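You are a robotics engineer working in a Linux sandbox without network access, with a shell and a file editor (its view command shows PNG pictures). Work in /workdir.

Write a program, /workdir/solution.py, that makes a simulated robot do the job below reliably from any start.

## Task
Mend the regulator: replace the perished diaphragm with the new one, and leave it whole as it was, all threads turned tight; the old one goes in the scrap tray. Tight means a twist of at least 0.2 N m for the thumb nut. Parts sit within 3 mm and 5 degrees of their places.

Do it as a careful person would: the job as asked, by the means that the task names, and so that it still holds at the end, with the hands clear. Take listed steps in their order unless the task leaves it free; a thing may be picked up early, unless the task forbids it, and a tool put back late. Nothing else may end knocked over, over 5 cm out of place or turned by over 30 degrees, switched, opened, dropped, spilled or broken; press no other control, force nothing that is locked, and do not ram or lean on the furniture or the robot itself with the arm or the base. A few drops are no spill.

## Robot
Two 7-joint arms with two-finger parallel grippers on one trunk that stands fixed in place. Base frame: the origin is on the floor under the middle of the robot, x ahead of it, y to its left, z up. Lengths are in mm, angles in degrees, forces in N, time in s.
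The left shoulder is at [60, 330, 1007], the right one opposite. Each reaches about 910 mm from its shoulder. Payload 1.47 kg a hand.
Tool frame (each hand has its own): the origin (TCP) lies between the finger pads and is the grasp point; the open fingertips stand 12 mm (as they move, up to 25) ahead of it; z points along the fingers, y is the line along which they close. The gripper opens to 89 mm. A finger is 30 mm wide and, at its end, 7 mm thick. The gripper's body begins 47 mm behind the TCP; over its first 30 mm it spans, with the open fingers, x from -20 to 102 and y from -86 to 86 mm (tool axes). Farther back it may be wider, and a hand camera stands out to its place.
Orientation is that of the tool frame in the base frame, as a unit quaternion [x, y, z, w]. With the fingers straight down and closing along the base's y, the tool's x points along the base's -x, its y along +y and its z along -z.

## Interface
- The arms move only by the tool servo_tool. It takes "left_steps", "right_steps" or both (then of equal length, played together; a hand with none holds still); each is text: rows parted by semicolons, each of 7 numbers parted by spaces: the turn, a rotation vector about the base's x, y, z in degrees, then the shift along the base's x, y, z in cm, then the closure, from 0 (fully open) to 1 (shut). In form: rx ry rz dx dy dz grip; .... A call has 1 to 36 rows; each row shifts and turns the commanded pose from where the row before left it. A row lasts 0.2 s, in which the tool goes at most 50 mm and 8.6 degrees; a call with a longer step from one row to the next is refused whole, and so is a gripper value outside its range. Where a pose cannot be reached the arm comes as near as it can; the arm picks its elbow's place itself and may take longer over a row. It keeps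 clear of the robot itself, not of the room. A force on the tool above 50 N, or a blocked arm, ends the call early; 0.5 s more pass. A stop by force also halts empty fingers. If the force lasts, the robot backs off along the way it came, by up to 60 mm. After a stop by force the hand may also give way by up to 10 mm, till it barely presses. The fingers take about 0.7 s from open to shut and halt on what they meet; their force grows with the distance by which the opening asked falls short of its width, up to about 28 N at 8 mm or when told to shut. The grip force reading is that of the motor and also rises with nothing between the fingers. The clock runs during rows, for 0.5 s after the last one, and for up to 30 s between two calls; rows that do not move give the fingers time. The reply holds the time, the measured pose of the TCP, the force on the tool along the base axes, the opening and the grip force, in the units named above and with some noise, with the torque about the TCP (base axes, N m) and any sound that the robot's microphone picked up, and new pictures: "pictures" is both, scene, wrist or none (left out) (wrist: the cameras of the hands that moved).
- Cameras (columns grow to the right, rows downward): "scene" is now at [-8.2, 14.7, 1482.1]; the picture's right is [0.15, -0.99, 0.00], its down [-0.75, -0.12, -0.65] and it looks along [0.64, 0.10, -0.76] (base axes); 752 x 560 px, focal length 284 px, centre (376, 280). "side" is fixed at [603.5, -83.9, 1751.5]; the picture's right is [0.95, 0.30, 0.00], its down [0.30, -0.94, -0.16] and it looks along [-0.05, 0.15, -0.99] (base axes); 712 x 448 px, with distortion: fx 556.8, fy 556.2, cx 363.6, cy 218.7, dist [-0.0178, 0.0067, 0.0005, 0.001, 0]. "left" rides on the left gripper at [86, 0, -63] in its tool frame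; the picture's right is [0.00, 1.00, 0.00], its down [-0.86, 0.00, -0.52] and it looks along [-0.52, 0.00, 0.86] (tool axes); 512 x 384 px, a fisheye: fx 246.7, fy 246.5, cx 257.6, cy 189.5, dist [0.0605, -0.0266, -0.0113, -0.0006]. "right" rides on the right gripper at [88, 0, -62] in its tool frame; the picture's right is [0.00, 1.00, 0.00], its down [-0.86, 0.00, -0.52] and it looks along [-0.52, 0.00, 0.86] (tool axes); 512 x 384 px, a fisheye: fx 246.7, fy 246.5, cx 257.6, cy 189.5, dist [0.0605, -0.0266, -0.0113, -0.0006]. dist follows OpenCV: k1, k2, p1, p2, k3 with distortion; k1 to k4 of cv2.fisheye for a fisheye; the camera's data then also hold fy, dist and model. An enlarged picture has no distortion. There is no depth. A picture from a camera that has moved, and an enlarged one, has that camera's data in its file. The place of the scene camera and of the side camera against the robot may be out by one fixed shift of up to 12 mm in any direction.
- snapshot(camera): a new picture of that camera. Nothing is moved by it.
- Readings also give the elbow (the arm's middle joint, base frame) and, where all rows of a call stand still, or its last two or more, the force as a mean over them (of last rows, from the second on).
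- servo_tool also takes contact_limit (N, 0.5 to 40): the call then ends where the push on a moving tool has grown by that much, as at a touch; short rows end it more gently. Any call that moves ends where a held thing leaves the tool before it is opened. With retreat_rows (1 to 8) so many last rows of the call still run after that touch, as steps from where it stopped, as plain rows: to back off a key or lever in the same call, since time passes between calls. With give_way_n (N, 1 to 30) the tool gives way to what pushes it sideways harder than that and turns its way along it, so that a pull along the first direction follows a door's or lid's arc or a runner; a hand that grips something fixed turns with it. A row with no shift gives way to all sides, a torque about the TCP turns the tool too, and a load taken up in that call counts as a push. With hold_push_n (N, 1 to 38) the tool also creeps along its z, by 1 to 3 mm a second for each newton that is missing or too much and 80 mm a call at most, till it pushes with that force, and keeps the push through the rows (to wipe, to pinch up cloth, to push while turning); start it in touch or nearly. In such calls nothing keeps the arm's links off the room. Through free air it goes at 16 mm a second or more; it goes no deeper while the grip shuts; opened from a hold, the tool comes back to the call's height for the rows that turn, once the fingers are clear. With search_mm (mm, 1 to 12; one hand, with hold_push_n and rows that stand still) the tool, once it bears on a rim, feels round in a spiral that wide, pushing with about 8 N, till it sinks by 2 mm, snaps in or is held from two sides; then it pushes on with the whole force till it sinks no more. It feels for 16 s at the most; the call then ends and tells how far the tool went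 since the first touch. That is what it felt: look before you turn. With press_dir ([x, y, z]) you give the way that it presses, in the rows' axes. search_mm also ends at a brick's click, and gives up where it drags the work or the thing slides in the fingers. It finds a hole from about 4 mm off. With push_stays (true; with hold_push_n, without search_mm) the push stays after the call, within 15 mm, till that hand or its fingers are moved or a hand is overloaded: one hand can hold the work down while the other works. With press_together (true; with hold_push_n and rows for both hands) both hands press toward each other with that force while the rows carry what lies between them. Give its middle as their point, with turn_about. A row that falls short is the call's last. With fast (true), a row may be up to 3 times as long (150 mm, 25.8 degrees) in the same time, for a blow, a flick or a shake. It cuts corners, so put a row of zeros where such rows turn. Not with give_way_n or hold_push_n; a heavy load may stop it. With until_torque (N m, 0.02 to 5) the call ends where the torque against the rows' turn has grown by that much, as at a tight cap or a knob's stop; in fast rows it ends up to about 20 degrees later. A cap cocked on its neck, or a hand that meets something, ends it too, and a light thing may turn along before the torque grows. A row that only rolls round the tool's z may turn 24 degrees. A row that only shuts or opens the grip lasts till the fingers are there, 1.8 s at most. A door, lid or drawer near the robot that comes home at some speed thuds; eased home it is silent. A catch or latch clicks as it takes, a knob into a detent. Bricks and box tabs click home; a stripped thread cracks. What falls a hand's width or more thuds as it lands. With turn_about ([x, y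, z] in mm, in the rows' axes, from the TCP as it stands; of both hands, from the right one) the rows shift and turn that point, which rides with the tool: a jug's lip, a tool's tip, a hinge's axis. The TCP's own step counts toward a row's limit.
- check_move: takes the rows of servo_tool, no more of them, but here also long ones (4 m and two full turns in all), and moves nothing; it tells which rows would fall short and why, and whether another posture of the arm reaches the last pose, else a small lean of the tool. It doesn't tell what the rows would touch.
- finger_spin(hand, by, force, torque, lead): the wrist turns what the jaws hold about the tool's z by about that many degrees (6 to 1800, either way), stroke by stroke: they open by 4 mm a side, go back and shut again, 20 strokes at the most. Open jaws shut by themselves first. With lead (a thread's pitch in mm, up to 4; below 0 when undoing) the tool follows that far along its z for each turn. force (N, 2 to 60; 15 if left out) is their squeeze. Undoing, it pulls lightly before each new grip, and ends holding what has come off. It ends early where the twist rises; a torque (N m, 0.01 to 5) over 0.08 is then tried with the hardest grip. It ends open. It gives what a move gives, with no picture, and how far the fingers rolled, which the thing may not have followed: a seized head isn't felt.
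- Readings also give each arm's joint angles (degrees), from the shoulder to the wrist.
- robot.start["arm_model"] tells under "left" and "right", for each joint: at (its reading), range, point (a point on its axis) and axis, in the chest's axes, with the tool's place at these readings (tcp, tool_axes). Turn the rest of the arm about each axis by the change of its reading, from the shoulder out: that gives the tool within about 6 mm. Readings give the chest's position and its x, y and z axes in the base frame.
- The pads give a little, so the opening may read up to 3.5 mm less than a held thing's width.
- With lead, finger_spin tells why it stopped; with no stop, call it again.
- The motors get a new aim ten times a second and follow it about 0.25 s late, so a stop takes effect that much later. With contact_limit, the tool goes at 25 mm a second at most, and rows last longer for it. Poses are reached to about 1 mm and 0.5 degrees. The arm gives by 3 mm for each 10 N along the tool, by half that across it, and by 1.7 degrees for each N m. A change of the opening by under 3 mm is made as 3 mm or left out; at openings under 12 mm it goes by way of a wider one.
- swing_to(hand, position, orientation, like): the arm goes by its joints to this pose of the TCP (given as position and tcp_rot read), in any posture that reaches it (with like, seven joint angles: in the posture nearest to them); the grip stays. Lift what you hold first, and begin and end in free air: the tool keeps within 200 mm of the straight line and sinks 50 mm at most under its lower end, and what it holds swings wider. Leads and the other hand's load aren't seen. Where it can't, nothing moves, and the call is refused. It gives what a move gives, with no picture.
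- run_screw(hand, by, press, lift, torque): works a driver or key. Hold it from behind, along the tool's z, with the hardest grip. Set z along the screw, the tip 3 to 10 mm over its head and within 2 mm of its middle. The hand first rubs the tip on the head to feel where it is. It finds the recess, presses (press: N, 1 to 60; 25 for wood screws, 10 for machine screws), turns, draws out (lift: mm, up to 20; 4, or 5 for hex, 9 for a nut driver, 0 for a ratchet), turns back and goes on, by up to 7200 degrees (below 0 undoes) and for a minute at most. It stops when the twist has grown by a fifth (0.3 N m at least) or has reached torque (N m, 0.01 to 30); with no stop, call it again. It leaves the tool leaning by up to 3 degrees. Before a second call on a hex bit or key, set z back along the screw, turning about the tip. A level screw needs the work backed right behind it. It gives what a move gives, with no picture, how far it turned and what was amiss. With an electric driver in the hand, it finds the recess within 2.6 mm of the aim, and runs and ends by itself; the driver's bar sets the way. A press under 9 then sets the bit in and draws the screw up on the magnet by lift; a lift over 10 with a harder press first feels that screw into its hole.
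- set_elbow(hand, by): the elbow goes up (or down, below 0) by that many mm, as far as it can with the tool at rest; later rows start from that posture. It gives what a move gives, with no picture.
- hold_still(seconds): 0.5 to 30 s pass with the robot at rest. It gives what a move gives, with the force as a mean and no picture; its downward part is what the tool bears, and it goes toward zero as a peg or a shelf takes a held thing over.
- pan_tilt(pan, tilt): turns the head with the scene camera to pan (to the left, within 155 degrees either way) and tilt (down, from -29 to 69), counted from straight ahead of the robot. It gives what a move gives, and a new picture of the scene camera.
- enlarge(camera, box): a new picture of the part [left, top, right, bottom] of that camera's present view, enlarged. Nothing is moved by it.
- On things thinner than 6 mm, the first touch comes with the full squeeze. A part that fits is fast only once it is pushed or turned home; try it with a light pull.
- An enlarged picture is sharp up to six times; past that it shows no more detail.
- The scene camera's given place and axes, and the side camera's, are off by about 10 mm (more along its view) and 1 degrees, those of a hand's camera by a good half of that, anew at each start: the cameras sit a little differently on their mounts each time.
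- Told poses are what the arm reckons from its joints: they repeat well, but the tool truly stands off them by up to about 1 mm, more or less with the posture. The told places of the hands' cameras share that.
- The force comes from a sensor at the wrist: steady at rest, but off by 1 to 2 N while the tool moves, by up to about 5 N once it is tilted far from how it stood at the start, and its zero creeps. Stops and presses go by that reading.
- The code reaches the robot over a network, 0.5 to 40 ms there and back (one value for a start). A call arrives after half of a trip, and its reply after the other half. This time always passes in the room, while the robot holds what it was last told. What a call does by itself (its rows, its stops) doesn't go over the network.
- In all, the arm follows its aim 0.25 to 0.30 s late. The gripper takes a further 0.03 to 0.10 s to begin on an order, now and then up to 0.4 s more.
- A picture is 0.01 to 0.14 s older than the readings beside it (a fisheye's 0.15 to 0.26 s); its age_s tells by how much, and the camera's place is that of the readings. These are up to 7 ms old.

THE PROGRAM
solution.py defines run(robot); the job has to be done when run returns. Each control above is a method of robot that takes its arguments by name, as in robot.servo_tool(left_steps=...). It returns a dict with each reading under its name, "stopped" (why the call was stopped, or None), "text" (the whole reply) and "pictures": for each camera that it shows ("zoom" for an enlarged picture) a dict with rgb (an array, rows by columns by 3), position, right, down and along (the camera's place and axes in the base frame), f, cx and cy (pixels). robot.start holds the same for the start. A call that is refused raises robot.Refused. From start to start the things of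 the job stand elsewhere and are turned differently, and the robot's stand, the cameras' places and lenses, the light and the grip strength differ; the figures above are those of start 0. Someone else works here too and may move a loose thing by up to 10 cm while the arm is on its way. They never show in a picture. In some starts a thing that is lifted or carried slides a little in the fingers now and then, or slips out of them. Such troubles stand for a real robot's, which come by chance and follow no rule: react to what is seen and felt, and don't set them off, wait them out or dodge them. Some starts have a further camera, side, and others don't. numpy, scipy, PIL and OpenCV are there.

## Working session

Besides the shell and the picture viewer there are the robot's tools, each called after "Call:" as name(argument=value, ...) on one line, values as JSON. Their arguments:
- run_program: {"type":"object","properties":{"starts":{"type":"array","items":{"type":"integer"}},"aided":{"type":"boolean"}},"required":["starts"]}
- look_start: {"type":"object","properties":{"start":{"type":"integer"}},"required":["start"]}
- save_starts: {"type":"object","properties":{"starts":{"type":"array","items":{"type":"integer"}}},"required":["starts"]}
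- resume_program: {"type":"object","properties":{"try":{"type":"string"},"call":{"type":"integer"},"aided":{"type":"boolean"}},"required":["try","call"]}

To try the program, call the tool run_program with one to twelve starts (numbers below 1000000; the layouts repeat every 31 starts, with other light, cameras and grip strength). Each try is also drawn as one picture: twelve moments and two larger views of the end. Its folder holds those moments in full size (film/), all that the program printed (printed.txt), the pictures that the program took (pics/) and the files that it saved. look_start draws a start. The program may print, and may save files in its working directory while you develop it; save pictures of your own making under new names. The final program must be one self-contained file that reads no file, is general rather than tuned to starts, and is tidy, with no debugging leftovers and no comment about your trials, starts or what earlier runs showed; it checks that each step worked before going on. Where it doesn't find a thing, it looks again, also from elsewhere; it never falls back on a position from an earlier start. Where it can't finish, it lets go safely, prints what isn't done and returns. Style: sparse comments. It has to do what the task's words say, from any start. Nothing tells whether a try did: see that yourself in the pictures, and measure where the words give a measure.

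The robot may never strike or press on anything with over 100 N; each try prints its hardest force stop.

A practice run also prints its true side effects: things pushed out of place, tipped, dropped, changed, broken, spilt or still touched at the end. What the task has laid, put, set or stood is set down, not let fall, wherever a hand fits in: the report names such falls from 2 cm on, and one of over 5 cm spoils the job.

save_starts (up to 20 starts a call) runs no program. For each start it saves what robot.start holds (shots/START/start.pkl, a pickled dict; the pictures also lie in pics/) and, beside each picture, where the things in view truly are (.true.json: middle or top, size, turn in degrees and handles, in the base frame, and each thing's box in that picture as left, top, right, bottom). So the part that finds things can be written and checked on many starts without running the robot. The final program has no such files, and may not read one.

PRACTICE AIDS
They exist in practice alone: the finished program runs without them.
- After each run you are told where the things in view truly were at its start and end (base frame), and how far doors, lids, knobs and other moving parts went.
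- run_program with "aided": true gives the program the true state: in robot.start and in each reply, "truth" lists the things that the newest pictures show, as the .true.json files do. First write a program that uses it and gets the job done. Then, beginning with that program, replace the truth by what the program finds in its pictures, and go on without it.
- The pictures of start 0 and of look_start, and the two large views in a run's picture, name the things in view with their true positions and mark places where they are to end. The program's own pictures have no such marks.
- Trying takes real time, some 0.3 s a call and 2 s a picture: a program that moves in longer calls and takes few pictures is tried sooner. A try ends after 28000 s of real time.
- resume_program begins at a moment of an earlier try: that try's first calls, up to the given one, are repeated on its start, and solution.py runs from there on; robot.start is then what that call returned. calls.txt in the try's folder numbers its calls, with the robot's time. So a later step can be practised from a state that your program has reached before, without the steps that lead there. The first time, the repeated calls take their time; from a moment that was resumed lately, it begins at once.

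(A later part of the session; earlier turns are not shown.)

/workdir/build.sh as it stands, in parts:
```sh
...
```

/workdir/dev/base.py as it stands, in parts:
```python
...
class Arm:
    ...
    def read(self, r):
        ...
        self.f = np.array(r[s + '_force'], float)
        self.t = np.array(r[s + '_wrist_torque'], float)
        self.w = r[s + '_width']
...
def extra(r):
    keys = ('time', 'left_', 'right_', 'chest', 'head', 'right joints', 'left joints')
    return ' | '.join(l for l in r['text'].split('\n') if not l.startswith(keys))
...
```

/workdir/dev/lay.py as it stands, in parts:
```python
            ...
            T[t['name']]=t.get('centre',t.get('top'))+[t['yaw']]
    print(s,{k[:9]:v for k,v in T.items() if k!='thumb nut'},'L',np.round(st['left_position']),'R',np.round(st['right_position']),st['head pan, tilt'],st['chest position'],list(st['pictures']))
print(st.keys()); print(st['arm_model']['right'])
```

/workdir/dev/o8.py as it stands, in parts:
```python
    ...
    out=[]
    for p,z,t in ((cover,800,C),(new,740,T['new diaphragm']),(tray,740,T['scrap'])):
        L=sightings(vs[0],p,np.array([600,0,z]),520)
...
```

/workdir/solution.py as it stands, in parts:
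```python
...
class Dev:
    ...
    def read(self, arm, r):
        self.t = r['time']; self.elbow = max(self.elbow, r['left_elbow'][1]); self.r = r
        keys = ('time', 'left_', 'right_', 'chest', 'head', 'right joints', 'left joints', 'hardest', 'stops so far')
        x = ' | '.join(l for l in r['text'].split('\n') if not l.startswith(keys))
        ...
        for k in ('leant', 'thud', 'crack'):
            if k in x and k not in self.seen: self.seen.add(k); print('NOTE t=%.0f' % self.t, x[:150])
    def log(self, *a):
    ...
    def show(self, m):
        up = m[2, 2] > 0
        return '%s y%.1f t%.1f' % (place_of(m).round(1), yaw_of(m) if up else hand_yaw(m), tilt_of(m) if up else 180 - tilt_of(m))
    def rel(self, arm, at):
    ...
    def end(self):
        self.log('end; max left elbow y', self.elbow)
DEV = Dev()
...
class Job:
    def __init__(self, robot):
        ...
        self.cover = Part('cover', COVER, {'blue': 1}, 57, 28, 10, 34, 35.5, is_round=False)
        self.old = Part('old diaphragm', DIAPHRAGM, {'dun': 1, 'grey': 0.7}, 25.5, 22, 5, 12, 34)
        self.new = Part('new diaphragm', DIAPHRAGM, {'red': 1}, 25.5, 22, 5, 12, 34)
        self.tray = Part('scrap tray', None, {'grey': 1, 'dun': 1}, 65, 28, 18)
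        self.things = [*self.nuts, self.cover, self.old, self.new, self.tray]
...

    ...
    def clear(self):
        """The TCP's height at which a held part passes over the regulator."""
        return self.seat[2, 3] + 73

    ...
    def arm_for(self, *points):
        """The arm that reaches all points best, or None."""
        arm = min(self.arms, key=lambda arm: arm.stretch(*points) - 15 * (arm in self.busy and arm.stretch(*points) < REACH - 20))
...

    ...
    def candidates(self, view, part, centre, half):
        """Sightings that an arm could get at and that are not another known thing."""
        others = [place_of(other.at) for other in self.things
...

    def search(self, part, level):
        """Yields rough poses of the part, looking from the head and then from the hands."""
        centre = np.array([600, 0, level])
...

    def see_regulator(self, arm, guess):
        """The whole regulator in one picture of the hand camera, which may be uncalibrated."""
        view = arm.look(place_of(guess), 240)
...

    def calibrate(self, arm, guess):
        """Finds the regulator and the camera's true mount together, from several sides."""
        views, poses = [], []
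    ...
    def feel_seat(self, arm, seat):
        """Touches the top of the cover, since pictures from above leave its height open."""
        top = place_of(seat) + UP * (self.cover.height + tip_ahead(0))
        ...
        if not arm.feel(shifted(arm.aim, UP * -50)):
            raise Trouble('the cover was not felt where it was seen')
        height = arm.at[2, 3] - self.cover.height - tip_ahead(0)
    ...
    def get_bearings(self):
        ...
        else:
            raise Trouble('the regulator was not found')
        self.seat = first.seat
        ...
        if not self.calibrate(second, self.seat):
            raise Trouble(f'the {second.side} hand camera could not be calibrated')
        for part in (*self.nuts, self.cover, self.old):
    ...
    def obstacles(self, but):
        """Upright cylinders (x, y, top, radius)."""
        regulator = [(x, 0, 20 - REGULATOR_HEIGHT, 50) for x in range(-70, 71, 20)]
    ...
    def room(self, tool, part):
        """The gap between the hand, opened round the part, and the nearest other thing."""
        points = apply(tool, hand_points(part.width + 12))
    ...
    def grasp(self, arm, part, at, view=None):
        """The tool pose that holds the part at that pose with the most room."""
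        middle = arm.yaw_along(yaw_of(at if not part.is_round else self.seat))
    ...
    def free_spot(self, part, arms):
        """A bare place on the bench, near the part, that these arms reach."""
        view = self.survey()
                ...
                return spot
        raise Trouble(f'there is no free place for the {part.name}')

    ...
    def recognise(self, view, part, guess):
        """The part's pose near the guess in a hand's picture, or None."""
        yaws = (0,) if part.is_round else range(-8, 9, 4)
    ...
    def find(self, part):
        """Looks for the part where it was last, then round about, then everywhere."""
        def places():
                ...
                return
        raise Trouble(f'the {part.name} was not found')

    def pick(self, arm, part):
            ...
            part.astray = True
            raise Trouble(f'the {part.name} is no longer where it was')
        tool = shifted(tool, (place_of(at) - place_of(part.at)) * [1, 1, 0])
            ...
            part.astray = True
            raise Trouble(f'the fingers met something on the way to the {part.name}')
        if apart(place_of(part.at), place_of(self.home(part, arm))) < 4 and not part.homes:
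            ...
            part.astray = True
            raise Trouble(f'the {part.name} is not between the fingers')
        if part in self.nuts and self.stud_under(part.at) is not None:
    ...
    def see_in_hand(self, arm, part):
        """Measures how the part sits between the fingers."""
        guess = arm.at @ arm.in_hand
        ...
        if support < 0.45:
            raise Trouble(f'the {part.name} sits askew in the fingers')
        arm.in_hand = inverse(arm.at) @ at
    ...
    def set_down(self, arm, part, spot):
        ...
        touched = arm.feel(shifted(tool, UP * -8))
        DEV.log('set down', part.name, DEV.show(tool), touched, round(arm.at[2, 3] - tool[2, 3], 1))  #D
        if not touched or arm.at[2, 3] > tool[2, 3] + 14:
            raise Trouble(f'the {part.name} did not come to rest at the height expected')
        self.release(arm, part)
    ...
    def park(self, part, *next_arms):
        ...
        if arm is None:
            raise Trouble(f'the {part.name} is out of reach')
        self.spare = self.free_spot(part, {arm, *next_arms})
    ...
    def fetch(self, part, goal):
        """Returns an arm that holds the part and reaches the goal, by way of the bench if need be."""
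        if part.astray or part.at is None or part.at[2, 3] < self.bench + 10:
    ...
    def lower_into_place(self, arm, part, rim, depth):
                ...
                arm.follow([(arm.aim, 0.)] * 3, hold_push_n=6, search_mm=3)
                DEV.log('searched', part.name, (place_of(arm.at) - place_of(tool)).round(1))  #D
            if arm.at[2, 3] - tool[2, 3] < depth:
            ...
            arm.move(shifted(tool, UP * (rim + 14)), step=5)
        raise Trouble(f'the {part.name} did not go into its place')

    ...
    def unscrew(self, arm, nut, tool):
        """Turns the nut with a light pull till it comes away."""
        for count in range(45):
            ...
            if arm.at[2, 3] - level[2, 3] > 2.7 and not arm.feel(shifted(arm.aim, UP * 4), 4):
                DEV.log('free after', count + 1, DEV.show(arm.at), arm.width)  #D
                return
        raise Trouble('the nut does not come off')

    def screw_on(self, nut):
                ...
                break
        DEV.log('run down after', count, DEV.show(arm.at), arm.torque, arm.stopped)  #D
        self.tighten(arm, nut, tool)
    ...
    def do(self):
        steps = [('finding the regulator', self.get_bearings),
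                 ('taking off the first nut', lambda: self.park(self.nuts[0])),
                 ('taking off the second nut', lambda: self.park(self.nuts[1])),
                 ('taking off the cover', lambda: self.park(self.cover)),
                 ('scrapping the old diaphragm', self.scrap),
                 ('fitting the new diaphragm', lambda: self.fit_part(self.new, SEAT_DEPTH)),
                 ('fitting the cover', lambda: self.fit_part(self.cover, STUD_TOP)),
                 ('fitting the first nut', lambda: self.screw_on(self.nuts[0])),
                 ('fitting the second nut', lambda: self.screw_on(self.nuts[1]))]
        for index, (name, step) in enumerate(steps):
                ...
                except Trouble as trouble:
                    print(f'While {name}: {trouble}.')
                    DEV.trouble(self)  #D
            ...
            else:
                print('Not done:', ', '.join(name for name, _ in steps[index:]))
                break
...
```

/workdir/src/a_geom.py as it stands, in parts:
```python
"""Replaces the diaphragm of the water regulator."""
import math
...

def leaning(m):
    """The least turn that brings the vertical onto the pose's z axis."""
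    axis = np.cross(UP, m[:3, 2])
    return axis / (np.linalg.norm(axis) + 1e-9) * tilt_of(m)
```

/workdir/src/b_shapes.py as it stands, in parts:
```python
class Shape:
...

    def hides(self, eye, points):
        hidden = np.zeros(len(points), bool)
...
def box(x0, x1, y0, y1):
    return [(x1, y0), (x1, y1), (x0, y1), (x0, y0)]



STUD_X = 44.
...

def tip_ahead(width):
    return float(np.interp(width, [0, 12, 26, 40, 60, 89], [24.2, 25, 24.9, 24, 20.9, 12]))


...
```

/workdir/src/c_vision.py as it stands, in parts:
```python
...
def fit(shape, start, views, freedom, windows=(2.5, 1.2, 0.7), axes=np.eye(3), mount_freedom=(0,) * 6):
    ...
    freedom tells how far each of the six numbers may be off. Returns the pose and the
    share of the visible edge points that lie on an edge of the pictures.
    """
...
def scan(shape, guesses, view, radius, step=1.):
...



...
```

View /workdir/v.png

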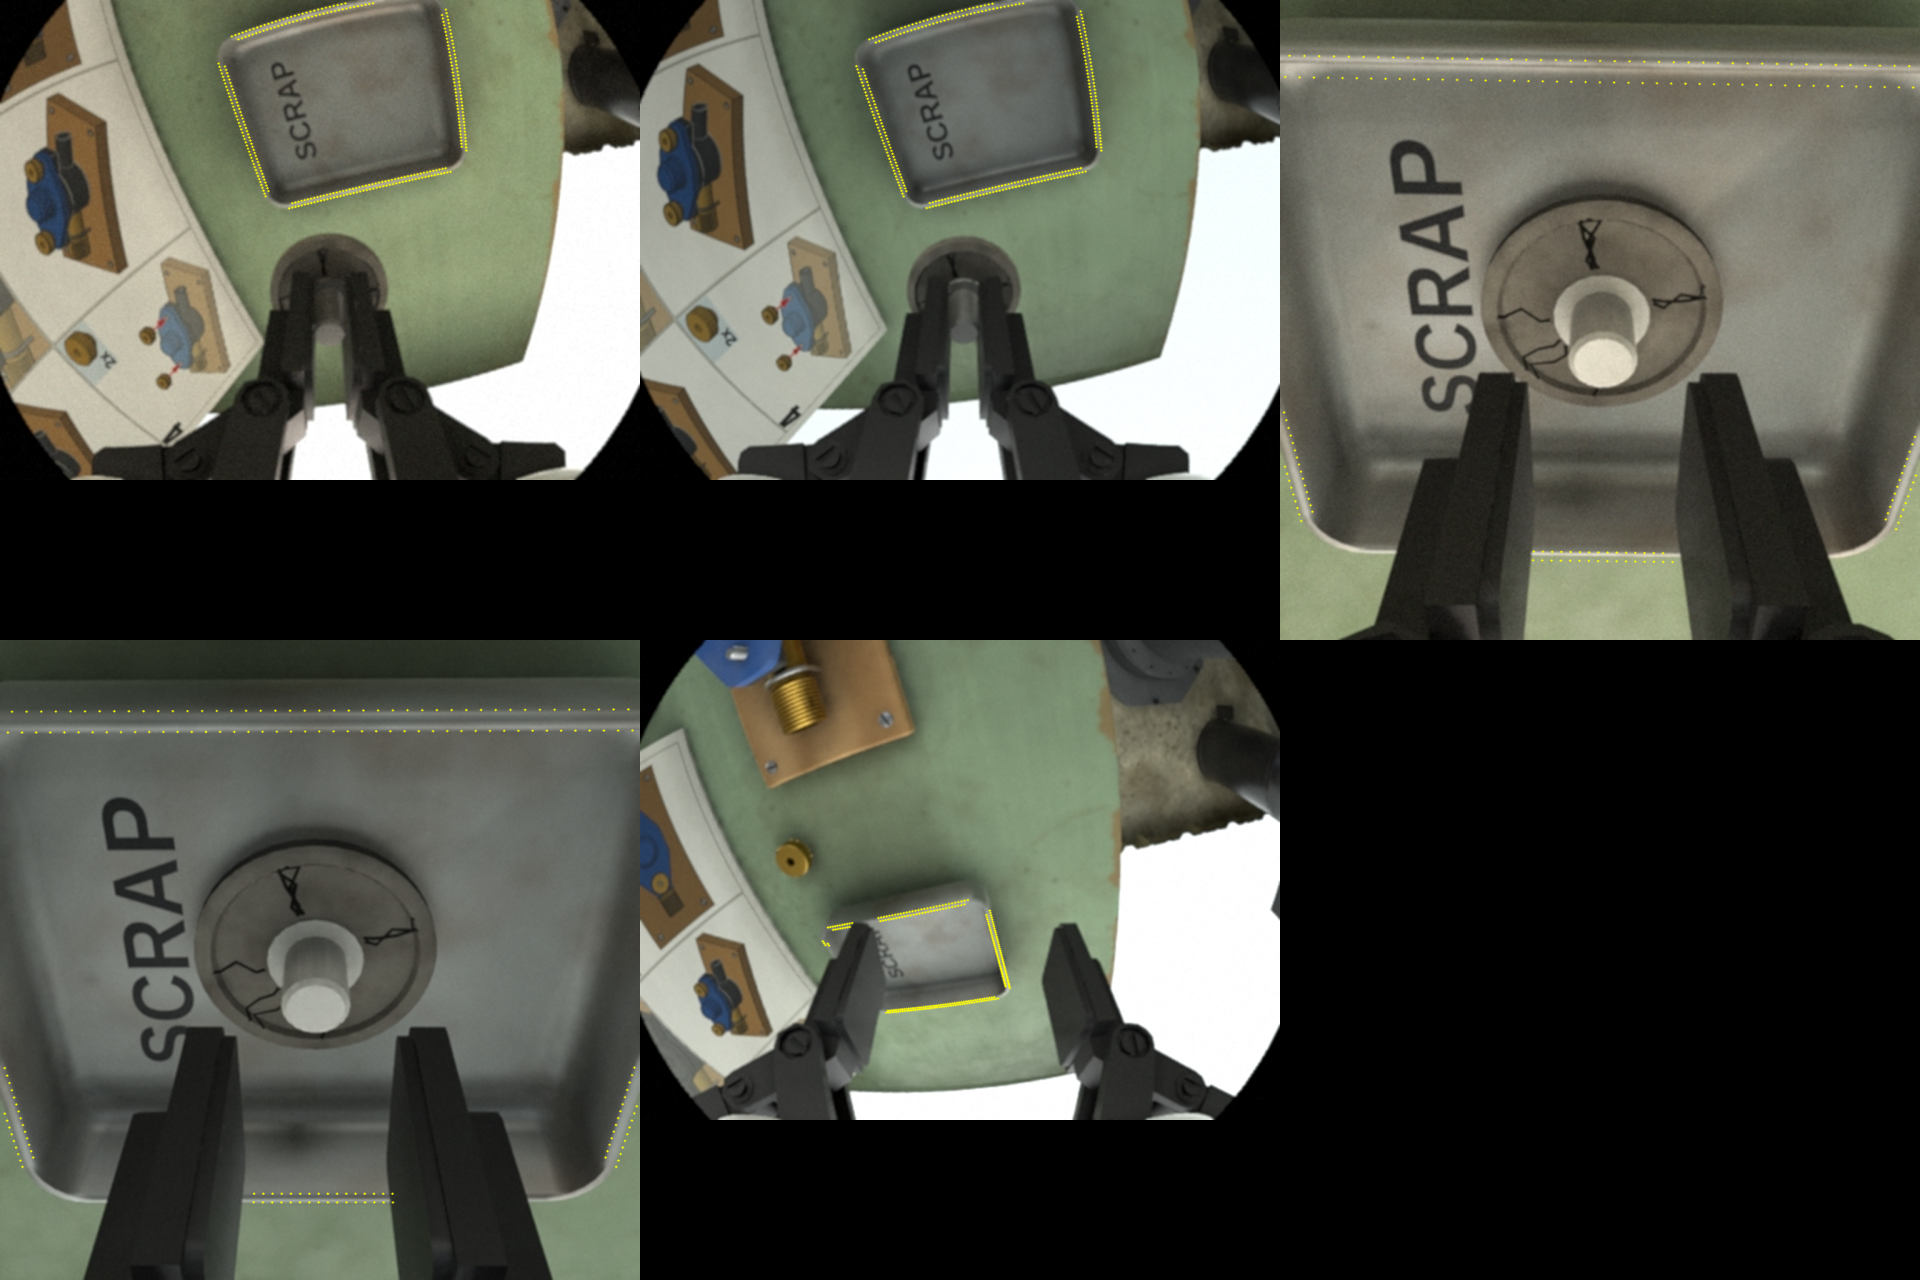

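```bash
cd /workdir && cp -r src src_v1 && python3 - <<'EOF'
import re
p='src/a_geom.py'; s=open(p).read()
s=s.replace('''[:2]))



def leaning''','''[:2]))


def leaning''').rstrip('\n')+'\n\n'
open(p,'w').write(s)

p='src/b_shapes.py'; s=open(p).read()
s=s.replace('''    def hides(self, eye''','''    def narrowed(self, factor):
        shape, scale = Shape(), np.array([1, factor, 1])
        shape.points, shape.tangents = self.points * scale, self.tangents * scale
        shape.solids = [planes / [*scale, 1] for planes in self.solids]
        return shape

    def hides(self, eye''')
a=s.index('\n\n\nSTUD_X'); b=s.index('\n\ndef tip_ahead')
s=s[:a]+'''

# The parts, each with its foot at z = 0. The seat is the face on which the cover rests.
SEAT_HEIGHT = 60.
RECESS_DEPTH = 5.
STUD_X = 44.
STUD_TOP = 17.8
PITCH = 1.
FLANGE = 8.
TRAY_FLOOR = 4.
OCTAGON = [(57, -11.3), (57, 11.3), (16.2, 32), (-16.2, 32), (-57, 11.3), (-57, -11.3), (-16.2, -32), (16.2, -32)]
NUT = Shape().ring(12.25, 16).ring(3.25, 16).cylinder(13, 6, 16).cylinder(8, 0, 6)
COVER = (Shape().outline(OCTAGON, 0, FLANGE).prism(OCTAGON, 0, FLANGE)
         .ring(3.5, FLANGE, x=STUD_X).ring(3.5, FLANGE, x=-STUD_X)
         .ring(17, 24).cylinder(17, FLANGE, 24).ring(14, 28).cylinder(14, 24, 28))
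DIAPHRAGM = (Shape().ring(25.5, 1, 4.4).ring(21.9, 4.9).cylinder(25.5, 1, 2.5)
             .ring(10.1, 5.7).cylinder(10, 0, 5.7).ring(5.5, 22).cylinder(6, 0, 21))
TRAY = Shape().outline(box(-65, 65, -55, 55), 28, skip=12).outline(box(-62, 62, -52, 52), 28, skip=12)
WHOLE = Shape().add(COVER, pose()).add(NUT, pose((STUD_X, 0, FLANGE))).add(NUT, pose((-STUD_X, 0, FLANGE)))
'''+s[b:]
s=s.replace('return [(x1, y0), (x1, y1), (x0, y1), (x0, y0)]\n\n#','return [(x1, y0), (x1, y1), (x0, y1), (x0, y0)]\n\n\n#')
open(p,'w').write(s)

p='src/c_vision.py'; s=open(p).read()
s=s.replace("    return best\n\n\n\ndef grid","    return best\n\n\ndef grid")
open(p,'w').write(s)
EOF
cat > src/d_arm.py <<'EOF'


FULL_WIDTH = 89.
REACH = 716.


class Arm:
    """Tracks one arm's commanded pose (aim) and measured pose (at)."""

    def __init__(self, robot, side):
        self.robot, self.side = robot, side
        self.sign = 1 if side == 'left' else -1
        self.shoulder = np.array([60., 330. * self.sign, 1007.])
        self.read(robot.start)
        self.aim = self.rest = self.at
        self.opening = self.width
        self.lens = robot.start['pictures'][side]
        self.camera_in_tool = inverse(self.at) @ View(self.lens).told
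        self.mount = np.eye(4)
        self.seat = None
        self.held = self.in_hand = None

    def read(self, reply):
        self.at = np.eye(4)
        self.at[:3, :3] = Rotation.from_quat(reply[f'{self.side}_tcp_rot']).as_matrix()
        self.at[:3, 3] = reply[f'{self.side}_position']
        self.width = reply[f'{self.side}_width']
        self.stopped = reply['stopped'] or ''

    def stretch(self, *points):
        return max(apart(point, self.shoulder) for point in points)

    def within_reach(self, point, reach=REACH - 20):
        return point - (point - self.shoulder) * [1, 1, 0] * max(0., 1 - reach / self.stretch(point))

    def yaw_along(self, yaw):
        """Of the two hand yaws along that line, the one that suits the wrist."""
        return 85 * self.sign + wrap(yaw - 85 * self.sign, 180)

    def follow(self, steps, **options):
        """Plays (pose, opening) steps, one to a row; tells whether all were played."""
        for first in range(0, len(steps), 36):
            rows = []
            for goal, opening in steps[first:first + 36]:
                rows.append([*turn_between(self.aim, goal), *(place_of(goal) - place_of(self.aim)) / 10,
                             np.clip(1 - opening / FULL_WIDTH, 0, 1)])
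                self.aim, self.opening = goal, opening
            text = '; '.join(' '.join(f'{v:.4f}' for v in row) for row in rows)
            self.read(self.robot.servo_tool(**{f'{self.side}_steps': text}, **options))
            if self.stopped or 'hold_push_n' in options:
                self.aim = self.at
            if self.held and (self.width < self.held.width - 6 or 'left the tool' in self.stopped):
                part, self.held = self.held, None
                part.at, part.astray = self.at @ self.in_hand, True
                raise Trouble(f'the {part.name} slipped out of the fingers')
            if self.stopped:
                return False
        return True

    def line(self, goals, step, turn=8., opening=None, start=None):
        steps = []
        start = self.aim if start is None else start
        opening = self.opening if opening is None else opening
        for goal in goals:
            shift, rotation = place_of(goal) - place_of(start), turn_between(start, goal)
            count = max(1, math.ceil(max(np.linalg.norm(shift) / step, np.linalg.norm(rotation) / turn)))
            steps += [(shifted(turned(start, rotation * k), shift * k), opening)
                      for k in np.arange(1, count + 1) / count]
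            start = goal
        return steps

    def move(self, *goals, opening=None, step=None):
        """Moves through free air and comes to rest."""
        steps = self.line(goals, step or (25 if self.held else 45), opening=None if self.held else opening)
        if not self.follow(steps + steps[-1:] * 2):
            raise Trouble(f'the {self.side} arm was {self.stopped}')
        miss = place_of(self.at) - place_of(self.aim)
        if np.linalg.norm(miss) > 6:
            self.aim = self.at
            raise Trouble(f'the {self.side} arm fell short of its goal')
        # Part of each miss is a lasting offset of the command: allow for it from here on.
        self.aim = shifted(turned(self.aim, 0.4 * turn_between(self.aim, self.at)), 0.4 * miss)

    def settle(self, goal):
        for _ in range(4):
            self.move(goal)
            if apart(place_of(self.at), place_of(goal)) < 0.3:
                break

    def travel(self, goal, height, opening=None):
        """Moves to the goal, keeping above that height on the way across."""
        corners = [shifted(m, UP * (height - m[2, 3])) for m in (self.aim, goal) if m[2, 3] < height - 1]
        if opening is not None and self.aim[2, 3] < height - 1:
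            self.move(corners.pop(0))
        self.move(*corners, goal, opening=opening)

    def feel(self, goal, limit=3., step=2.):
        """Moves slowly toward the goal; tells whether it touched something on the way."""
        start = self.aim
        steps = self.line([goal], step)
        if self.follow(steps + steps[-1:], contact_limit=limit):
            return False
        if 'line' in self.stopped:
            way = place_of(goal) - place_of(start)
            self.aim = shifted(goal, way * (place_of(self.at) - place_of(goal)).dot(way) / way.dot(way))
        return True

    def jaws(self, opening):
        self.held = None
        self.follow([(self.aim, opening)])

    def regrip(self, goal, opening):
        """The steps that open the fingers, go to the goal and shut them."""
        back = self.line([goal], 5, 22.6, opening)
        return [(self.aim, opening)] + back + back[-1:] + [(goal, 0.)]

    def stroke(self, start, end, opening, turn, **options):
        """Takes a new grip at start and turns to end; tells whether it got there."""
        ahead = self.line([end], 5, turn, 0., start)
        return self.follow(self.regrip(start, opening) + ahead + ahead[-1:], **options)

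    def look(self, point=None, size=None):
        """A picture from the hand: all that it sees, or a square of that size round the point."""
        if point is None:
            picture = self.robot.snapshot(camera=self.side)['pictures'][self.side]
        else:
            camera = self.at @ self.camera_in_tool @ self.mount
            half = np.clip(0.5 * size * self.lens['f'] / np.linalg.norm(point - place_of(camera)), 45, 170)
            bounds = np.array(self.lens['rgb'].shape[1::-1])
            centre = np.clip(View(self.lens).pixels(point, camera), half, bounds - half)
            frame = [int(v) for v in (*(centre - half), *(centre + half))]
            picture = self.robot.enlarge(camera=self.side, box=frame)['pictures']['zoom']
        view = View(picture, self.mount)
        view.blockers.add(hand_shape(self.width), self.at)
        DEV.picture(self)  #D
        return view
EOF
cat > dev/devlog.py <<'EOF'

import pickle, sys
np.set_printoptions(suppress=True, linewidth=200)
class Proxy:
    def __init__(self, robot):
        self._r = robot; self.start = robot.start; self.Refused = robot.Refused
    def __getattr__(self, name):
        f = getattr(self._r, name)
        def call(**k):
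            DEV.n += 1
            r = f(**k); DEV.reply(r); return r
        return call
class Dev:
    t = 0; elbow = 0; truth = []; seen = set(); n = 0; pics = {}; r = {}
    def wrap(self, robot):
        return Proxy(robot)
    def reply(self, r):
        if r.get('truth'): self.truth = r['truth']
        if 'left_elbow' not in r: return
        self.t = r['time']; self.elbow = max(self.elbow, r['left_elbow'][1]); self.r = r
        keys = ('time', 'left_', 'right_', 'chest', 'head', 'right joints', 'left joints', 'hardest', 'stops so far')
        x = ' | '.join(l for l in r['text'].split('\n') if not l.startswith(keys))
        if x and self.t > 0 and not r.get('pictures'): self.log('    reply:', x[:260])
        for k in ('leant', 'thud', 'crack'):
            if k in x and k not in self.seen: self.seen.add(k); print('NOTE t=%.0f' % self.t, x[:100])
    def picture(self, arm):
        self.pics[self.n] = dict(mount=arm.mount, tool=arm.at, width=arm.width, side=arm.side, truth=self.truth)
        pickle.dump(self.pics, open('pics.pkl', 'wb'))
    def true(self, part, at):
        key = {'old diaphragm': 'perished'}.get(part.name, part.name.split()[0])
        ts = self.truth['things'] if isinstance(self.truth, dict) else self.truth
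        c = apply(at, UP * part.height / 2)
        ts = [t for t in ts if key in t['name'] and 'centre' in t]
        if not ts: return ''
        t = min(ts, key=lambda t: np.linalg.norm(t['centre'] - c))
        return '| err %s true yaw %s tilt %s' % ((c - t['centre']).round(1), t['yaw'], t['tilt'])
    def log(self, *a):
        with open('log.txt', 'a') as f: print('%5.0f #%d' % (self.t, self.n), *a, file=f)
    def show(self, m):
        return '%s y%.1f t%.1f' % (place_of(m).round(1), yaw_of(m), tilt_of(m))
    def hand(self, arm):
        r = self.r
        return '%s y%.1f t%.1f w%.1f f%s tq%s' % (place_of(arm.at).round(1), hand_yaw(arm.at), 180 - tilt_of(arm.at), arm.width, r.get(arm.side + '_force'), r.get(arm.side + '_wrist_torque'))
    def rel(self, arm, at):
        g = inverse(arm.at) @ at
        return '%s tilt %s yaw %.1f w%.1f' % (place_of(g).round(2), np.degrees(g[:2, 2]).round(1), wrap(yaw_of(at) - hand_yaw(arm.at), 180), arm.width)
    def trouble(self, job):
        self.log('TROUBLE', sys.exc_info()[1]); self.save(job)
    def save(self, job):
        ps = {k: {a: b for a, b in vars(p).items() if a in ('at', 'astray')} for k, p in enumerate(job.things)}
        for k, p in enumerate(job.things): ps[k]['homes'] = {a.side: h for a, h in p.homes.items()}
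        arms = [{**{k: v for k, v in vars(a).items() if k not in ('robot', 'held', 'lens')}, 'lens': {**a.lens, 'rgb': a.lens['rgb'].shape},
                 'held': job.things.index(a.held) if a.held else None} for a in job.arms]
        pickle.dump(dict(parts=ps, arms=arms, seat=job.seat, busy=[job.arms.index(a) for a in job.busy], n=self.n), open('state_%03d.pkl' % self.n, 'wb'))
    def restore(self, robot, s):
        robot = Proxy(robot); self.n = s['n']
        real = Arm.__init__; Arm.__init__ = lambda *a: None
        job = Job(robot); Arm.__init__ = real
        for a, d in zip(job.arms, s['arms']):
            vars(a).update(d); a.robot = robot; a.lens = {**d['lens'], 'rgb': np.zeros(d['lens']['rgb'], np.uint8)}
            a.held = None if d['held'] is None else job.things[d['held']]
        for k, p in enumerate(job.things):
            d = s['parts'][k]; p.at, p.astray = d['at'], d['astray']
            p.homes.update({a: d['homes'][a.side] for a in job.arms if a.side in d['homes']})
        job.seat = s['seat']; job.busy = [job.arms[i] for i in s['busy']]
        return job
    def end(self):
        self.log('end; max left elbow y', self.elbow)
DEV = Dev()
EOF
cat > src/e_job.py <<'EOF'


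NOMINAL_SEAT = (650., 0., 800.)
TORQUES = (0.33, 0.33, 0.28, 0.24)
TRIES = 7


class Part:
    """waist is the height at which its colour shows; gripped across width, the TCP is hold over its foot."""

    def __init__(self, name, shape, tints, radius, height, waist, width=0., hold=0., is_round=True, soft=False):
        self.name, self.shape, self.tints = name, shape, tints
        self.radius, self.height, self.waist = radius, height, waist
        self.width, self.hold, self.is_round = width, hold, is_round
        self.squeezed = [shape.narrowed(k) for k in (0.8, 0.83, 0.86, 0.89, 0.93, 1)] if soft else [shape]
        self.at = None
        self.astray = False
        self.homes = {}

    def middle(self, at=None):
        return apply(self.at if at is None else at, UP * self.waist)


class Job:
    def __init__(self, robot):
        self.robot = robot
        self.arms = [Arm(robot, 'left'), Arm(robot, 'right')]
        self.busy = []
        self.nuts = [Part('thumb nut', NUT, {'brass': 1}, 13, 16, 14, 26, 28) for _ in range(2)]
        self.cover = Part('cover', COVER, {'blue': 1}, 57, 28, 10, 34, 35.5, is_round=False)
        self.old = Part('old diaphragm', DIAPHRAGM, {'dun': 1, 'grey': 0.7}, 25.5, 22, 5, 12, 34, soft=True)
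        self.new = Part('new diaphragm', DIAPHRAGM, {'red': 1}, 25.5, 22, 5, 12, 34, soft=True)
        self.new.homes = self.old.homes
        self.tray = Part('scrap tray', TRAY, {'grey': 1, 'dun': 1}, 80, 28, 18, is_round=False)
        self.things = [*self.nuts, self.cover, self.old, self.new, self.tray]
        self.seat = flat(NOMINAL_SEAT, 90)

    @property
    def bench(self):
        return self.seat[2, 3] - SEAT_HEIGHT

    @property
    def clear(self):
        """The TCP's height at which a held part passes over the regulator."""
        return self.seat[2, 3] + 70

    def on_bench(self, point):
        return np.array([point[0], point[1], self.bench])

    def home(self, part, arm):
        """The part's place in the regulator as that arm's camera measures it."""
        if arm in part.homes:
            return part.homes[arm]
        if part in self.nuts:
            return arm.seat @ pose((STUD_X * (1 - 2 * self.nuts.index(part)), 0, FLANGE))
        return arm.seat @ pose(UP * (0 if part is self.cover else -RECESS_DEPTH))

    def on_regulator(self, at):
        x, y, _ = apply(inverse(self.seat), place_of(at))
        return abs(x) < 100 and abs(y) < 45

    def on_stud(self, at):
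        x, y, z = apply(inverse(self.seat), place_of(at))
        return math.hypot(abs(x) - STUD_X, y) < 4 and z > FLANGE - 4

    # Arms

    def stow(self, keep=None):
        for arm in self.busy:
            if arm is not keep:
                arm.travel(arm.rest, self.clear + 60)
        self.busy = [keep] if keep else []

    def nearest_arm(self, point):
        return min(self.arms, key=lambda arm: arm.stretch(point))

    def arm_for(self, *points):
        """The arm that reaches all points best, or None."""
        for arm in self.busy:
            if arm.stretch(*points) < REACH - 40:
                return arm
        arm = min(self.arms, key=lambda arm: arm.stretch(*points))
        return arm if arm.stretch(*points) < REACH else None

    def overlook(self, arm, point, height, yaw=None, opening=60):
        """Brings the hand camera nearly over the point, but the hand not far behind the regulator."""
        self.stow(keep=arm)
        yaw = 75 * arm.sign if yaw is None else yaw
        tcp = np.array([*point[:2], height]) + 45 * heading(yaw)
        tcp[0] = min(tcp[0], self.seat[0, 3] + 30)
        arm.travel(hand_pose(arm.within_reach(tcp), yaw), self.clear, opening)

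    def overview(self, arm, y):
        """A wide picture of the bench from the front."""
        self.overlook(arm, (self.seat[0, 3] - 150, y), self.clear + 90, 0, FULL_WIDTH)
        return arm.look()

    # Finding things

    def survey(self):
        """A picture of the bench from the head."""
        self.stow()
        whole = View(self.robot.pan_tilt(pan=0, tilt=48)['pictures']['scene'])
        corners = [(x, y, self.bench) for x in (470, 850) for y in (-560, 560)]
        pixels = np.clip(whole.pixels(corners), 0, whole.rgb.shape[1::-1])
        frame = [int(v) for v in (*pixels.min(0), *pixels.max(0))]
        return View(self.robot.enlarge(camera='scene', box=frame)['pictures']['zoom'])

    def candidates(self, view, part, centre, half):
        """Sightings that an arm could get at and that are not another known thing."""
        others = [place_of(other.at) for other in self.things
                  if other is not part and other.tints == part.tints and other.at is not None and not other.astray]
        return [at for at in sightings(view, part, centre, half)
                if self.nearest_arm(place_of(at)).stretch(place_of(at)) < REACH + 60
                and all(apart(place_of(at), other) > 1.6 * part.radius for other in others)
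                and not (part is self.tray and self.on_regulator(at))]

    def search(self, part, level):
        """Yields rough poses of the part, looking from the head and then from the hands."""
        yield from self.candidates(self.survey(), part, np.array([600, 0, level]), 520)
        for y, from_front in ((200, True), (-200, True), (-60, False), (60, False), (-400, True)):
            point = np.array([self.seat[0, 3], self.seat[1, 3] + y, level])
            arm = self.nearest_arm(point)
            if from_front:
                view = self.overview(arm, point[1])
            else:
                self.overlook(arm, point, self.clear + 60, opening=FULL_WIDTH)
                view = arm.look()
            yield from self.candidates(view, part, point, 260)

    def recognise(self, view, part, guess):
        """The part's pose near the guess in a hand's picture, or None."""
        yaws = (0,) if part.is_round else range(-16, 17, 4)
        at, support = locate(view, part.shape, guess, (4, 4, 2, 0, 0, 0 if part.is_round else 3), yaws=yaws)
        share = colour_share(view, part, at)
        DEV.log('  see', part.name, DEV.show(at), round(support, 2), round(share, 2), DEV.true(part, at))  #D
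        if support < 0.55 or share < 0.5:
            return None
        ray, drop = part.middle(at) - view.eye, guess[2, 3] - at[2, 3]
        return shifted(at, ray / ray[2] * drop) if abs(drop) < 2.5 else at

    def see(self, arm, part, guess):
        return self.recognise(arm.look(part.middle(guess), 2 * part.radius + 45), part, guess)

    def find(self, part):
        """Looks for the part where it was last, then round about, then everywhere."""
        def places():
            if part.at is not None:
                yield part.at
            yield from self.search(part, self.bench)

        for place in places():
            arm = self.arm_for(place_of(place)) or self.nearest_arm(place_of(place))
            height = self.clear + 40 * (part is self.tray)
            self.overlook(arm, place_of(place), height)
            at = self.see(arm, part, place)
            if at is None:
                for rough in self.candidates(arm.look(), part, self.on_bench(place_of(place)), 150):
                    self.overlook(arm, place_of(rough), height)
                    at = self.see(arm, part, rough)
                    if at is not None:
                        break
            if at is not None:
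                part.at, part.astray = at, False
                return
        raise Trouble(f'the {part.name} was not found')

    def see_regulator(self, arm, guess):
        """The whole regulator in one picture of the hand camera, which may be uncalibrated."""
        view = arm.look(place_of(guess), 240)
        for rough in sightings(view, self.cover, place_of(guess), 40)[:1]:
            rough = flat(place_of(rough), yaw_of(guess) + wrap(yaw_of(rough) - yaw_of(guess), 180))
            at, support = locate(view, WHOLE, rough, (5, 5, 8, 0, 0, 3), 12, range(-16, 17, 8), range(-12, 13, 4))
            DEV.log('  regulator', arm.side, DEV.show(at), round(support, 2))  #D
            if support > 0.5:
                return view, at
        return view, None

    def calibrate(self, arm, guess):
        """Finds the regulator and the camera's true mount together, from several sides."""
        views, poses = [], []
        arm.mount = np.eye(4)
        for yaw, height in ((85, 58), (45, 28), (10, 33), (125, 28), (90, 3), (65, 48), (105, 43)):
            self.overlook(arm, place_of(guess), self.clear + height, yaw * arm.sign, 70)
            view, at = self.see_regulator(arm, guess)
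            if at is not None:
                views.append(view)
                poses.append(at)
                guess = flat((*place_of(at)[:2], guess[2, 3]), yaw_of(at))
            if len(views) in (0, 5):
                break
        if len(views) < 3:
            return False
        equations = np.vstack([np.c_[view.told[:3, :3], -np.eye(3)] for view in views] + [0.05 * np.eye(3, 6)])
        solved = np.linalg.lstsq(equations, np.r_[-np.ravel([place_of(at) for at in poses]), 0, 0, 0], rcond=None)[0]
        seat, mount = flat(solved[3:], np.median([yaw_of(at) for at in poses])), pose(solved[:3])
        height = self.feel_seat(arm, seat) if all(a.seat is None for a in self.arms) else self.seat[2, 3]
        rise = UP * (height - seat[2, 3])
        for view in views:
            view.mount = mount @ pose(view.told[:3, :3].T @ rise)
        seat, support = fit(WHOLE, shifted(seat, rise), views, (5, 5, 0, 0, 0, 2), (2.5, 1.2, 0.7, 0.7),
                            mount_freedom=(5, 5, 5, 0.7, 0.7, 0.7))
        DEV.log('calibrated', arm.side, DEV.show(seat), round(support, 2), len(views), place_of(views[0].mount).round(1))  #D
        if support > 0.5:
            arm.seat, arm.mount = seat, views[0].mount
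        return support > 0.5

    def feel_seat(self, arm, seat):
        """Touches the top of the cover, since pictures from above leave its height open."""
        top = place_of(seat) + UP * (self.cover.height + tip_ahead(0))
        top = arm.within_reach(top, max(REACH - 10, arm.stretch(top) - 10))
        arm.travel(hand_pose(top + UP * 25, arm.yaw_along(yaw_of(seat))), self.clear, 0.)
        if not arm.feel(shifted(arm.aim, UP * -50)):
            raise Trouble('the cover was not felt where it was seen')
        height = arm.at[2, 3] - self.cover.height - tip_ahead(0)
        arm.move(shifted(arm.aim, UP * 20))
        return height

    def get_bearings(self):
        for arm in self.arms:
            arm.seat = None
        for rough in self.search(self.cover, self.seat[2, 3]):
            first = self.nearest_arm(place_of(rough))
            if self.calibrate(first, rough):
                break
        else:
            raise Trouble('the regulator was not found')
        self.seat = first.seat
        second = self.arms[1 - self.arms.index(first)]
        if not self.calibrate(second, self.seat):
            raise Trouble(f'the {second.side} hand camera could not be calibrated')
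        for part in (*self.nuts, self.cover, self.old):
            part.at = self.home(part, first)

    # Keeping the hand clear of things

    def obstacles(self, but):
        """Upright cylinders (x, y, top, radius)."""
        regulator = [(x, 0, 20 - SEAT_HEIGHT, 50) for x in range(-70, 71, 20)]
        regulator += [(x, 0, 0, 16) for x in (-90, -65, 65, 90)] + [(0, 0, 0, 33)]
        regulator += [(x, 0, STUD_TOP, 4) for x in (-STUD_X, STUD_X)]
        found = [(*apply(self.seat, c[:3]), c[3]) for c in regulator]
        for part in self.things:
            if part is not but and part.at is not None and not part.astray:
                spread = (-25, 0, 25) if part is self.cover else (0,)
                found += [(*apply(part.at, (x, 0, part.height)), part.radius - max(spread)) for x in spread]
        return np.array(found)

    def room(self, tool, part):
        """The gap between the hand, opened round the part, and the nearest other thing."""
        points = apply(tool, hand_points(part.width + 12))
        cylinders = self.obstacles(but=part)
        beside = np.linalg.norm(points[:, None, :2] - cylinders[:, :2], axis=2) - cylinders[:, 3]
        return np.maximum(beside, points[:, 2:] - cylinders[:, 2]).min()

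    def grasp(self, arm, part, at):
        """The tool pose that holds the part at that pose with the most room."""
        middle = arm.yaw_along(yaw_of(self.seat if part.is_round else at))
        if part in self.nuts and self.on_stud(at):
            return hand_pose(apply(at, UP * part.hold), middle)
        turns = range(-90, 46, 15) if part.is_round else range(-45, 46, 15)
        yaws = [middle + arm.sign * k for k in turns if -15 <= arm.sign * middle + k <= 150]

        def merit(tool):
            behind = apply(tool, hand_points(part.width + 12))[:, 0].max() - self.seat[0, 3] - 80
            return min(self.room(tool, part), 12) - 0.05 * abs(hand_yaw(tool) - middle) - 0.3 * max(behind, 0)

        return max((pose(place_of(at), leaning(at)) @ hand_pose(UP * part.hold, yaw) for yaw in yaws), key=merit)

    def free_spot(self, part, arm, *next_arms):
        """A bare place on the bench, near the part, that these arms reach."""
        view = self.overview(arm, self.seat[1, 3])
        cell = 5.
        points = grid(self.on_bench(place_of(self.seat)), 350, cell)
        bare = disc_mean(view.tinted(points, bench=1), 0, 2) > 0.5
        gap = cv2.distanceTransform(bare.astype(np.uint8), cv2.DIST_L2, 5) * cell
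        if not part.is_round:
            along = np.round(25 * heading(yaw_of(self.seat))[:2] / cell).astype(int)
            gap = np.min([np.roll(gap, k * along, (0, 1)) for k in (-1, 0, 1)], 0) - 10
        cost = np.linalg.norm(points - self.on_bench(place_of(part.at)), axis=2) - 3 * np.minimum(gap, 70)
        usable = (gap > 38) & (points[..., 0] < self.seat[0, 3] + 10)
        for user in (arm, *next_arms):
            usable &= np.linalg.norm((points - user.shoulder)[..., :2], axis=2) < REACH - 25
        for point in points[usable][np.argsort(cost[usable])][:900:3]:
            spot = flat(point, yaw_of(self.seat))
            if all(self.room(self.grasp(user, part, spot), part) > 10 for user in (arm, *next_arms)):
                return spot
        raise Trouble(f'there is no free place for the {part.name}')

    # Taking and leaving parts

    def pick(self, arm, part):
        self.stow(keep=arm)
        tool = self.grasp(arm, part, part.at)
        arm.travel(shifted(tool, UP * (part.height + 14)), self.clear, part.width + 12)
        part.astray = True
        at = self.see(arm, part, part.at)
        if at is None:
            raise Trouble(f'the {part.name} is no longer where it was')
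        tool, part.at = at @ inverse(part.at) @ tool, at
        arm.move(shifted(tool, UP * (part.height + 4)))
        if arm.feel(tool, 4, 5) and arm.at[2, 3] > tool[2, 3] + 2.5:
            raise Trouble(f'the fingers met something on the way to the {part.name}')
        arm.in_hand = inverse(arm.at) @ at
        if not part.homes and np.linalg.norm(place_of(at) - place_of(self.home(part, arm))) < 4:
            self.see_in_hand(arm, part)
            at = arm.at @ arm.in_hand
            part.homes[arm] = flat(place_of(at), yaw_of(at))
            DEV.log('home', part.name, DEV.show(part.homes[arm]))  #D
        arm.jaws(0.)
        if not part.width - 4 < arm.width < part.width + 2.5:
            raise Trouble(f'the {part.name} is not between the fingers')
        if part in self.nuts and self.on_stud(at):
            self.unscrew(arm, part, tool)
        if part.is_round:
            arm.in_hand = hand_pose(UP * part.hold, 0)
        arm.held, part.astray = part, False
        arm.move(shifted(arm.aim, UP * 20), step=5)

    def see_in_hand(self, arm, part):
        """Measures how the part sits between the fingers."""
        guess = arm.at @ arm.in_hand
        view = arm.look(part.middle(guess), 2 * part.radius + 30)
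        yaws = (0,) if part.is_round else range(-12, 13, 4)
        freedom = (3, 1, 1.5, 0.5, 2, 0 if part.is_round else 4)
        fits = [locate(view, shape, guess, freedom, 8, (-6, 0, 6), yaws, arm.at[:3, :3])
                for shape in (part.squeezed if arm.held else [part.shape])]
        at, support = max(fits, key=lambda found: found[1])
        DEV.log('  in hand', part.name, DEV.rel(arm, at), [round(s, 2) for _, s in fits], DEV.true(part, at))  #D
        if support < 0.5:
            raise Trouble(f'the {part.name} sits askew in the fingers')
        arm.in_hand = inverse(arm.at) @ at

    def release(self, arm, part, level):
        at = arm.at @ arm.in_hand
        part.at = flat((*place_of(at)[:2], level), yaw_of(at))
        arm.jaws(part.width + 12)
        arm.move(shifted(arm.aim, UP * (part.height + 14)), step=10)

    def set_down(self, arm, part, spot):
        if part.is_round:
            tool = self.grasp(arm, part, spot)
        else:
            tool = self.tool_for(arm, part, spot)
        arm.travel(shifted(tool, UP * 35), self.clear)
        arm.move(shifted(tool, UP * 20))
        touched = arm.feel(shifted(tool, UP * -10))
        DEV.log('set down', part.name, DEV.hand(arm), touched, round(arm.at[2, 3] - tool[2, 3], 1))  #D
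        if not touched or arm.at[2, 3] > tool[2, 3] + 14:
            raise Trouble(f'the {part.name} did not come to rest at the height expected')
        self.release(arm, part, spot[2, 3])

    def tool_for(self, arm, part, at):
        """The tool pose that puts the held part there, turned whichever way suits the wrist."""
        tool = at @ inverse(arm.in_hand)
        turn = arm.yaw_along(yaw_of(self.seat) if part.is_round else hand_yaw(tool)) - hand_yaw(tool)
        tool = turned(tool, UP * turn, place_of(at))
        if tilt_of(tool) > 177.5:
            tool = hand_pose((0, 0, 0), hand_yaw(tool))
            tool = shifted(tool, place_of(at) - apply(tool, place_of(arm.in_hand)))
        return tool

    def park(self, part, *next_arms):
        arm = self.arm_for(place_of(part.at))
        if arm is None:
            part.astray = True
            raise Trouble(f'the {part.name} is out of reach')
        spot = self.free_spot(part, arm, *next_arms)
        self.pick(arm, part)
        self.set_down(arm, part, spot)

    def fetch(self, part, goal):
        """Returns an arm that holds the part and reaches the goal, by way of the bench if need be."""
        if part.astray or not self.on_regulator(part.at):
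            self.find(part)
        arm = self.arm_for(place_of(part.at), goal)
        for known in part.homes:
            if known.stretch(place_of(part.at), goal) < REACH:
                arm = known
        if arm is None:
            arm = self.nearest_arm(goal)
            self.park(part, arm)
            self.find(part)
        self.pick(arm, part)
        return arm

    def lower_into_place(self, arm, part, rim, depth):
        """Lowers the held part toward its home, past a rim that high, till it is at most depth over it."""
        home = self.home(part, arm)
        arm.travel(shifted(self.tool_for(arm, part, home), UP * (rim + 14)), self.clear)
        for _ in range(2):
            self.see_in_hand(arm, part)
            tool = self.tool_for(arm, part, home)
            arm.move(shifted(tool, UP * (rim + 8)))
            arm.settle(shifted(tool, UP * (rim + 3)))
            arm.feel(shifted(arm.aim, UP * -(rim + 7)), 4)
            DEV.log('lower', part.name, (place_of(arm.at) - place_of(tool)).round(1), DEV.hand(arm))  #D
            if arm.at[2, 3] - tool[2, 3] > depth:
                arm.follow([(arm.aim, 0.)] * 3, hold_push_n=6, search_mm=3)
                DEV.log('searched', part.name, (place_of(arm.at) - place_of(tool)).round(1), DEV.hand(arm))  #D
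            if arm.at[2, 3] - tool[2, 3] < depth:
                return tool
            arm.move(shifted(tool, UP * (rim + 14)), step=5)
        raise Trouble(f'the {part.name} did not go into its place')

    def confirm(self, arm, part, expected, tolerance):
        """Checks that the part just left by the hand sits as expected."""
        at = self.see(arm, part, expected)
        if at is None or np.linalg.norm(place_of(at) - place_of(expected)) > tolerance:
            part.astray = True
            raise Trouble(f'the {part.name} does not sit as it should')
        part.at = at

    # Threads

    def unscrew(self, arm, nut, tool):
        """Turns the nut with a light pull till it comes away."""
        travel = self.seat[2, 3] + STUD_TOP - 3 - nut.at[2, 3]
        for count in range(45):
            level = shifted(tool, UP * min(count * PITCH / 4, max(travel, 0)))
            if not arm.stroke(turned(level, UP * -45), shifted(turned(level, UP * 45), UP * 4), nut.width + 7, 22.6):
                raise Trouble(f'turning the nut was {arm.stopped}')
            DEV.log('    stroke', count, round(arm.at[2, 3] - level[2, 3], 1), DEV.hand(arm))  #D
            if arm.at[2, 3] - level[2, 3] > 2.7 and not arm.feel(shifted(arm.aim, UP * 4), 4):
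                DEV.log('free after', count + 1, DEV.hand(arm))  #D
                return
        raise Trouble('the nut does not come off')

    def nut_grip(self, arm, nut):
        return hand_pose(apply(self.home(nut, arm), UP * nut.hold), arm.yaw_along(yaw_of(self.seat)))

    def run_down(self, arm, nut):
        """Starts the held nut on its stud and turns it till it bears."""
        home = self.home(nut, arm)
        tool = self.lower_into_place(arm, nut, STUD_TOP - FLANGE, 8.3)
        pressed = shifted(tool, UP * (arm.at[2, 3] - tool[2, 3] - 2.5))
        arm.follow(arm.line([pressed, *(turned(pressed, UP * k, place_of(home)) for k in (45, -45))], 2, 15))
        arm.held, nut.at, nut.astray = None, shifted(home, UP * 4), True
        for count in range(1, 40):
            level = shifted(self.nut_grip(arm, nut), UP * max(6 - count * PITCH / 4, 0))
            end = shifted(turned(level, UP * -45), UP * (-3 if count < 4 else -0.5))
            if not arm.stroke(turned(level, UP * 45), end, nut.width + 7, 15, until_torque=0.15):
                DEV.log('run down after', count, DEV.hand(arm))  #D
                return
            DEV.log('    stroke', count, DEV.hand(arm))  #D
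        raise Trouble('the nut does not take the thread')

    def tighten(self, arm, nut):
        """Turns the nut till it resists with well over the twist asked for."""
        tool = self.nut_grip(arm, nut)
        for torque in TORQUES:
            arm.follow(arm.regrip(turned(tool, UP * 25), nut.width + 7))
            arm.follow(arm.line([turned(tool, UP * -35)], 5, 3), until_torque=torque)
            DEV.log('tight', torque, DEV.hand(arm), arm.stopped[:50])  #D
            if 'torque' in arm.stopped and arm.width > nut.width - 4:
                break
        else:
            raise Trouble('the nut does not come tight')
        arm.jaws(nut.width + 7)
        arm.move(tool, shifted(tool, UP * 25), step=10)
        self.confirm(arm, nut, self.home(nut, arm), 2.5)
        nut.astray = False

    # Steps

    def take_stock(self):
        for part in (self.tray, self.new):
            self.find(part)

    def take_off(self, part):
        if part.astray:
            self.find(part)
        if self.on_regulator(part.at):
            self.park(part)

    def scrap(self):
        if self.tray.astray:
            self.find(self.tray)
        arm = self.fetch(self.old, place_of(self.tray.at))
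        self.overlook(arm, place_of(self.tray.at), self.clear + 30)
        at = self.see(arm, self.tray, self.tray.at)
        if at is None:
            self.tray.astray = True
            raise Trouble('the scrap tray is no longer where it was')
        self.tray.at = at
        self.set_down(arm, self.old, shifted(at, UP * TRAY_FLOOR))
        self.confirm(arm, self.old, self.old.at, 15)

    def fit_part(self, part, rim):
        arm = self.fetch(part, place_of(self.seat))
        self.lower_into_place(arm, part, rim, 2.5)
        self.release(arm, part, self.home(part, arm)[2, 3])
        self.confirm(arm, part, self.home(part, arm), 2.7)

    def screw_on(self, nut):
        arm = self.fetch(nut, place_of(self.home(nut, self.arms[0])))
        self.run_down(arm, nut)
        self.tighten(arm, nut)

    def check_tight(self, nut):
        arm = next(iter(nut.homes))
        self.stow(keep=arm)
        tool = self.nut_grip(arm, nut)
        arm.travel(shifted(tool, UP * 22), self.clear, nut.width + 12)
        if arm.feel(tool, 4, 5) and arm.at[2, 3] > tool[2, 3] + 2.5:
            raise Trouble('the fingers met something on the way to the nut')
        self.tighten(arm, nut)

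    def let_go(self):
        """Leaves the hands empty and above the work."""
        for arm in self.busy:
            part = arm.held
            if not part and arm.aim[2, 3] < self.clear - 2:
                arm.jaws(max(arm.width + 8 * (arm.opening < 5), 20))
            arm.move(shifted(arm.aim, UP * max(self.clear - arm.aim[2, 3], 0)), step=10)
            if part:
                part.at = arm.at @ arm.in_hand
                self.set_down(arm, part, self.free_spot(part, arm))

    def attempt(self, name, step):
        for count in range(TRIES):
            try:
                if count:
                    self.let_go()
                step()
                return True
            except (Trouble, self.robot.Refused) as trouble:
                print(f'While {name}: {trouble}.')
                DEV.trouble(self)  #D
        return False

    def steps(self):
        first, second = self.nuts
        return [('finding the regulator', self.get_bearings),
                ('finding the tray and the new diaphragm', self.take_stock),
                ('taking off the first nut', lambda: self.take_off(first)),
                ('taking off the second nut', lambda: self.take_off(second)),
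                ('taking off the cover', lambda: self.take_off(self.cover)),
                ('scrapping the old diaphragm', self.scrap),
                ('fitting the new diaphragm', lambda: self.fit_part(self.new, RECESS_DEPTH)),
                ('fitting the cover', lambda: self.fit_part(self.cover, STUD_TOP)),
                ('fitting the first nut', lambda: self.screw_on(first)),
                ('fitting the second nut', lambda: self.screw_on(second)),
                ('checking that the second nut is tight', lambda: self.check_tight(second)),
                ('checking that the first nut is tight', lambda: self.check_tight(first))]

    def do(self, steps):
        for index, (name, step) in enumerate(steps):
            DEV.log('==', name); DEV.save(self)  #D
            if not self.attempt(name, step):
                print('Not done:', ', '.join(name for name, _ in steps[index:]) + '.')
                self.attempt('letting go', self.let_go)
                break
        self.attempt('clearing the hands', self.stow)
        DEV.end()  #D


def run(robot):
    robot = DEV.wrap(robot)  #D
    job = Job(robot)
    job.do(job.steps())
EOF
./build.sh dev
```

```text
1179 solution.py
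```

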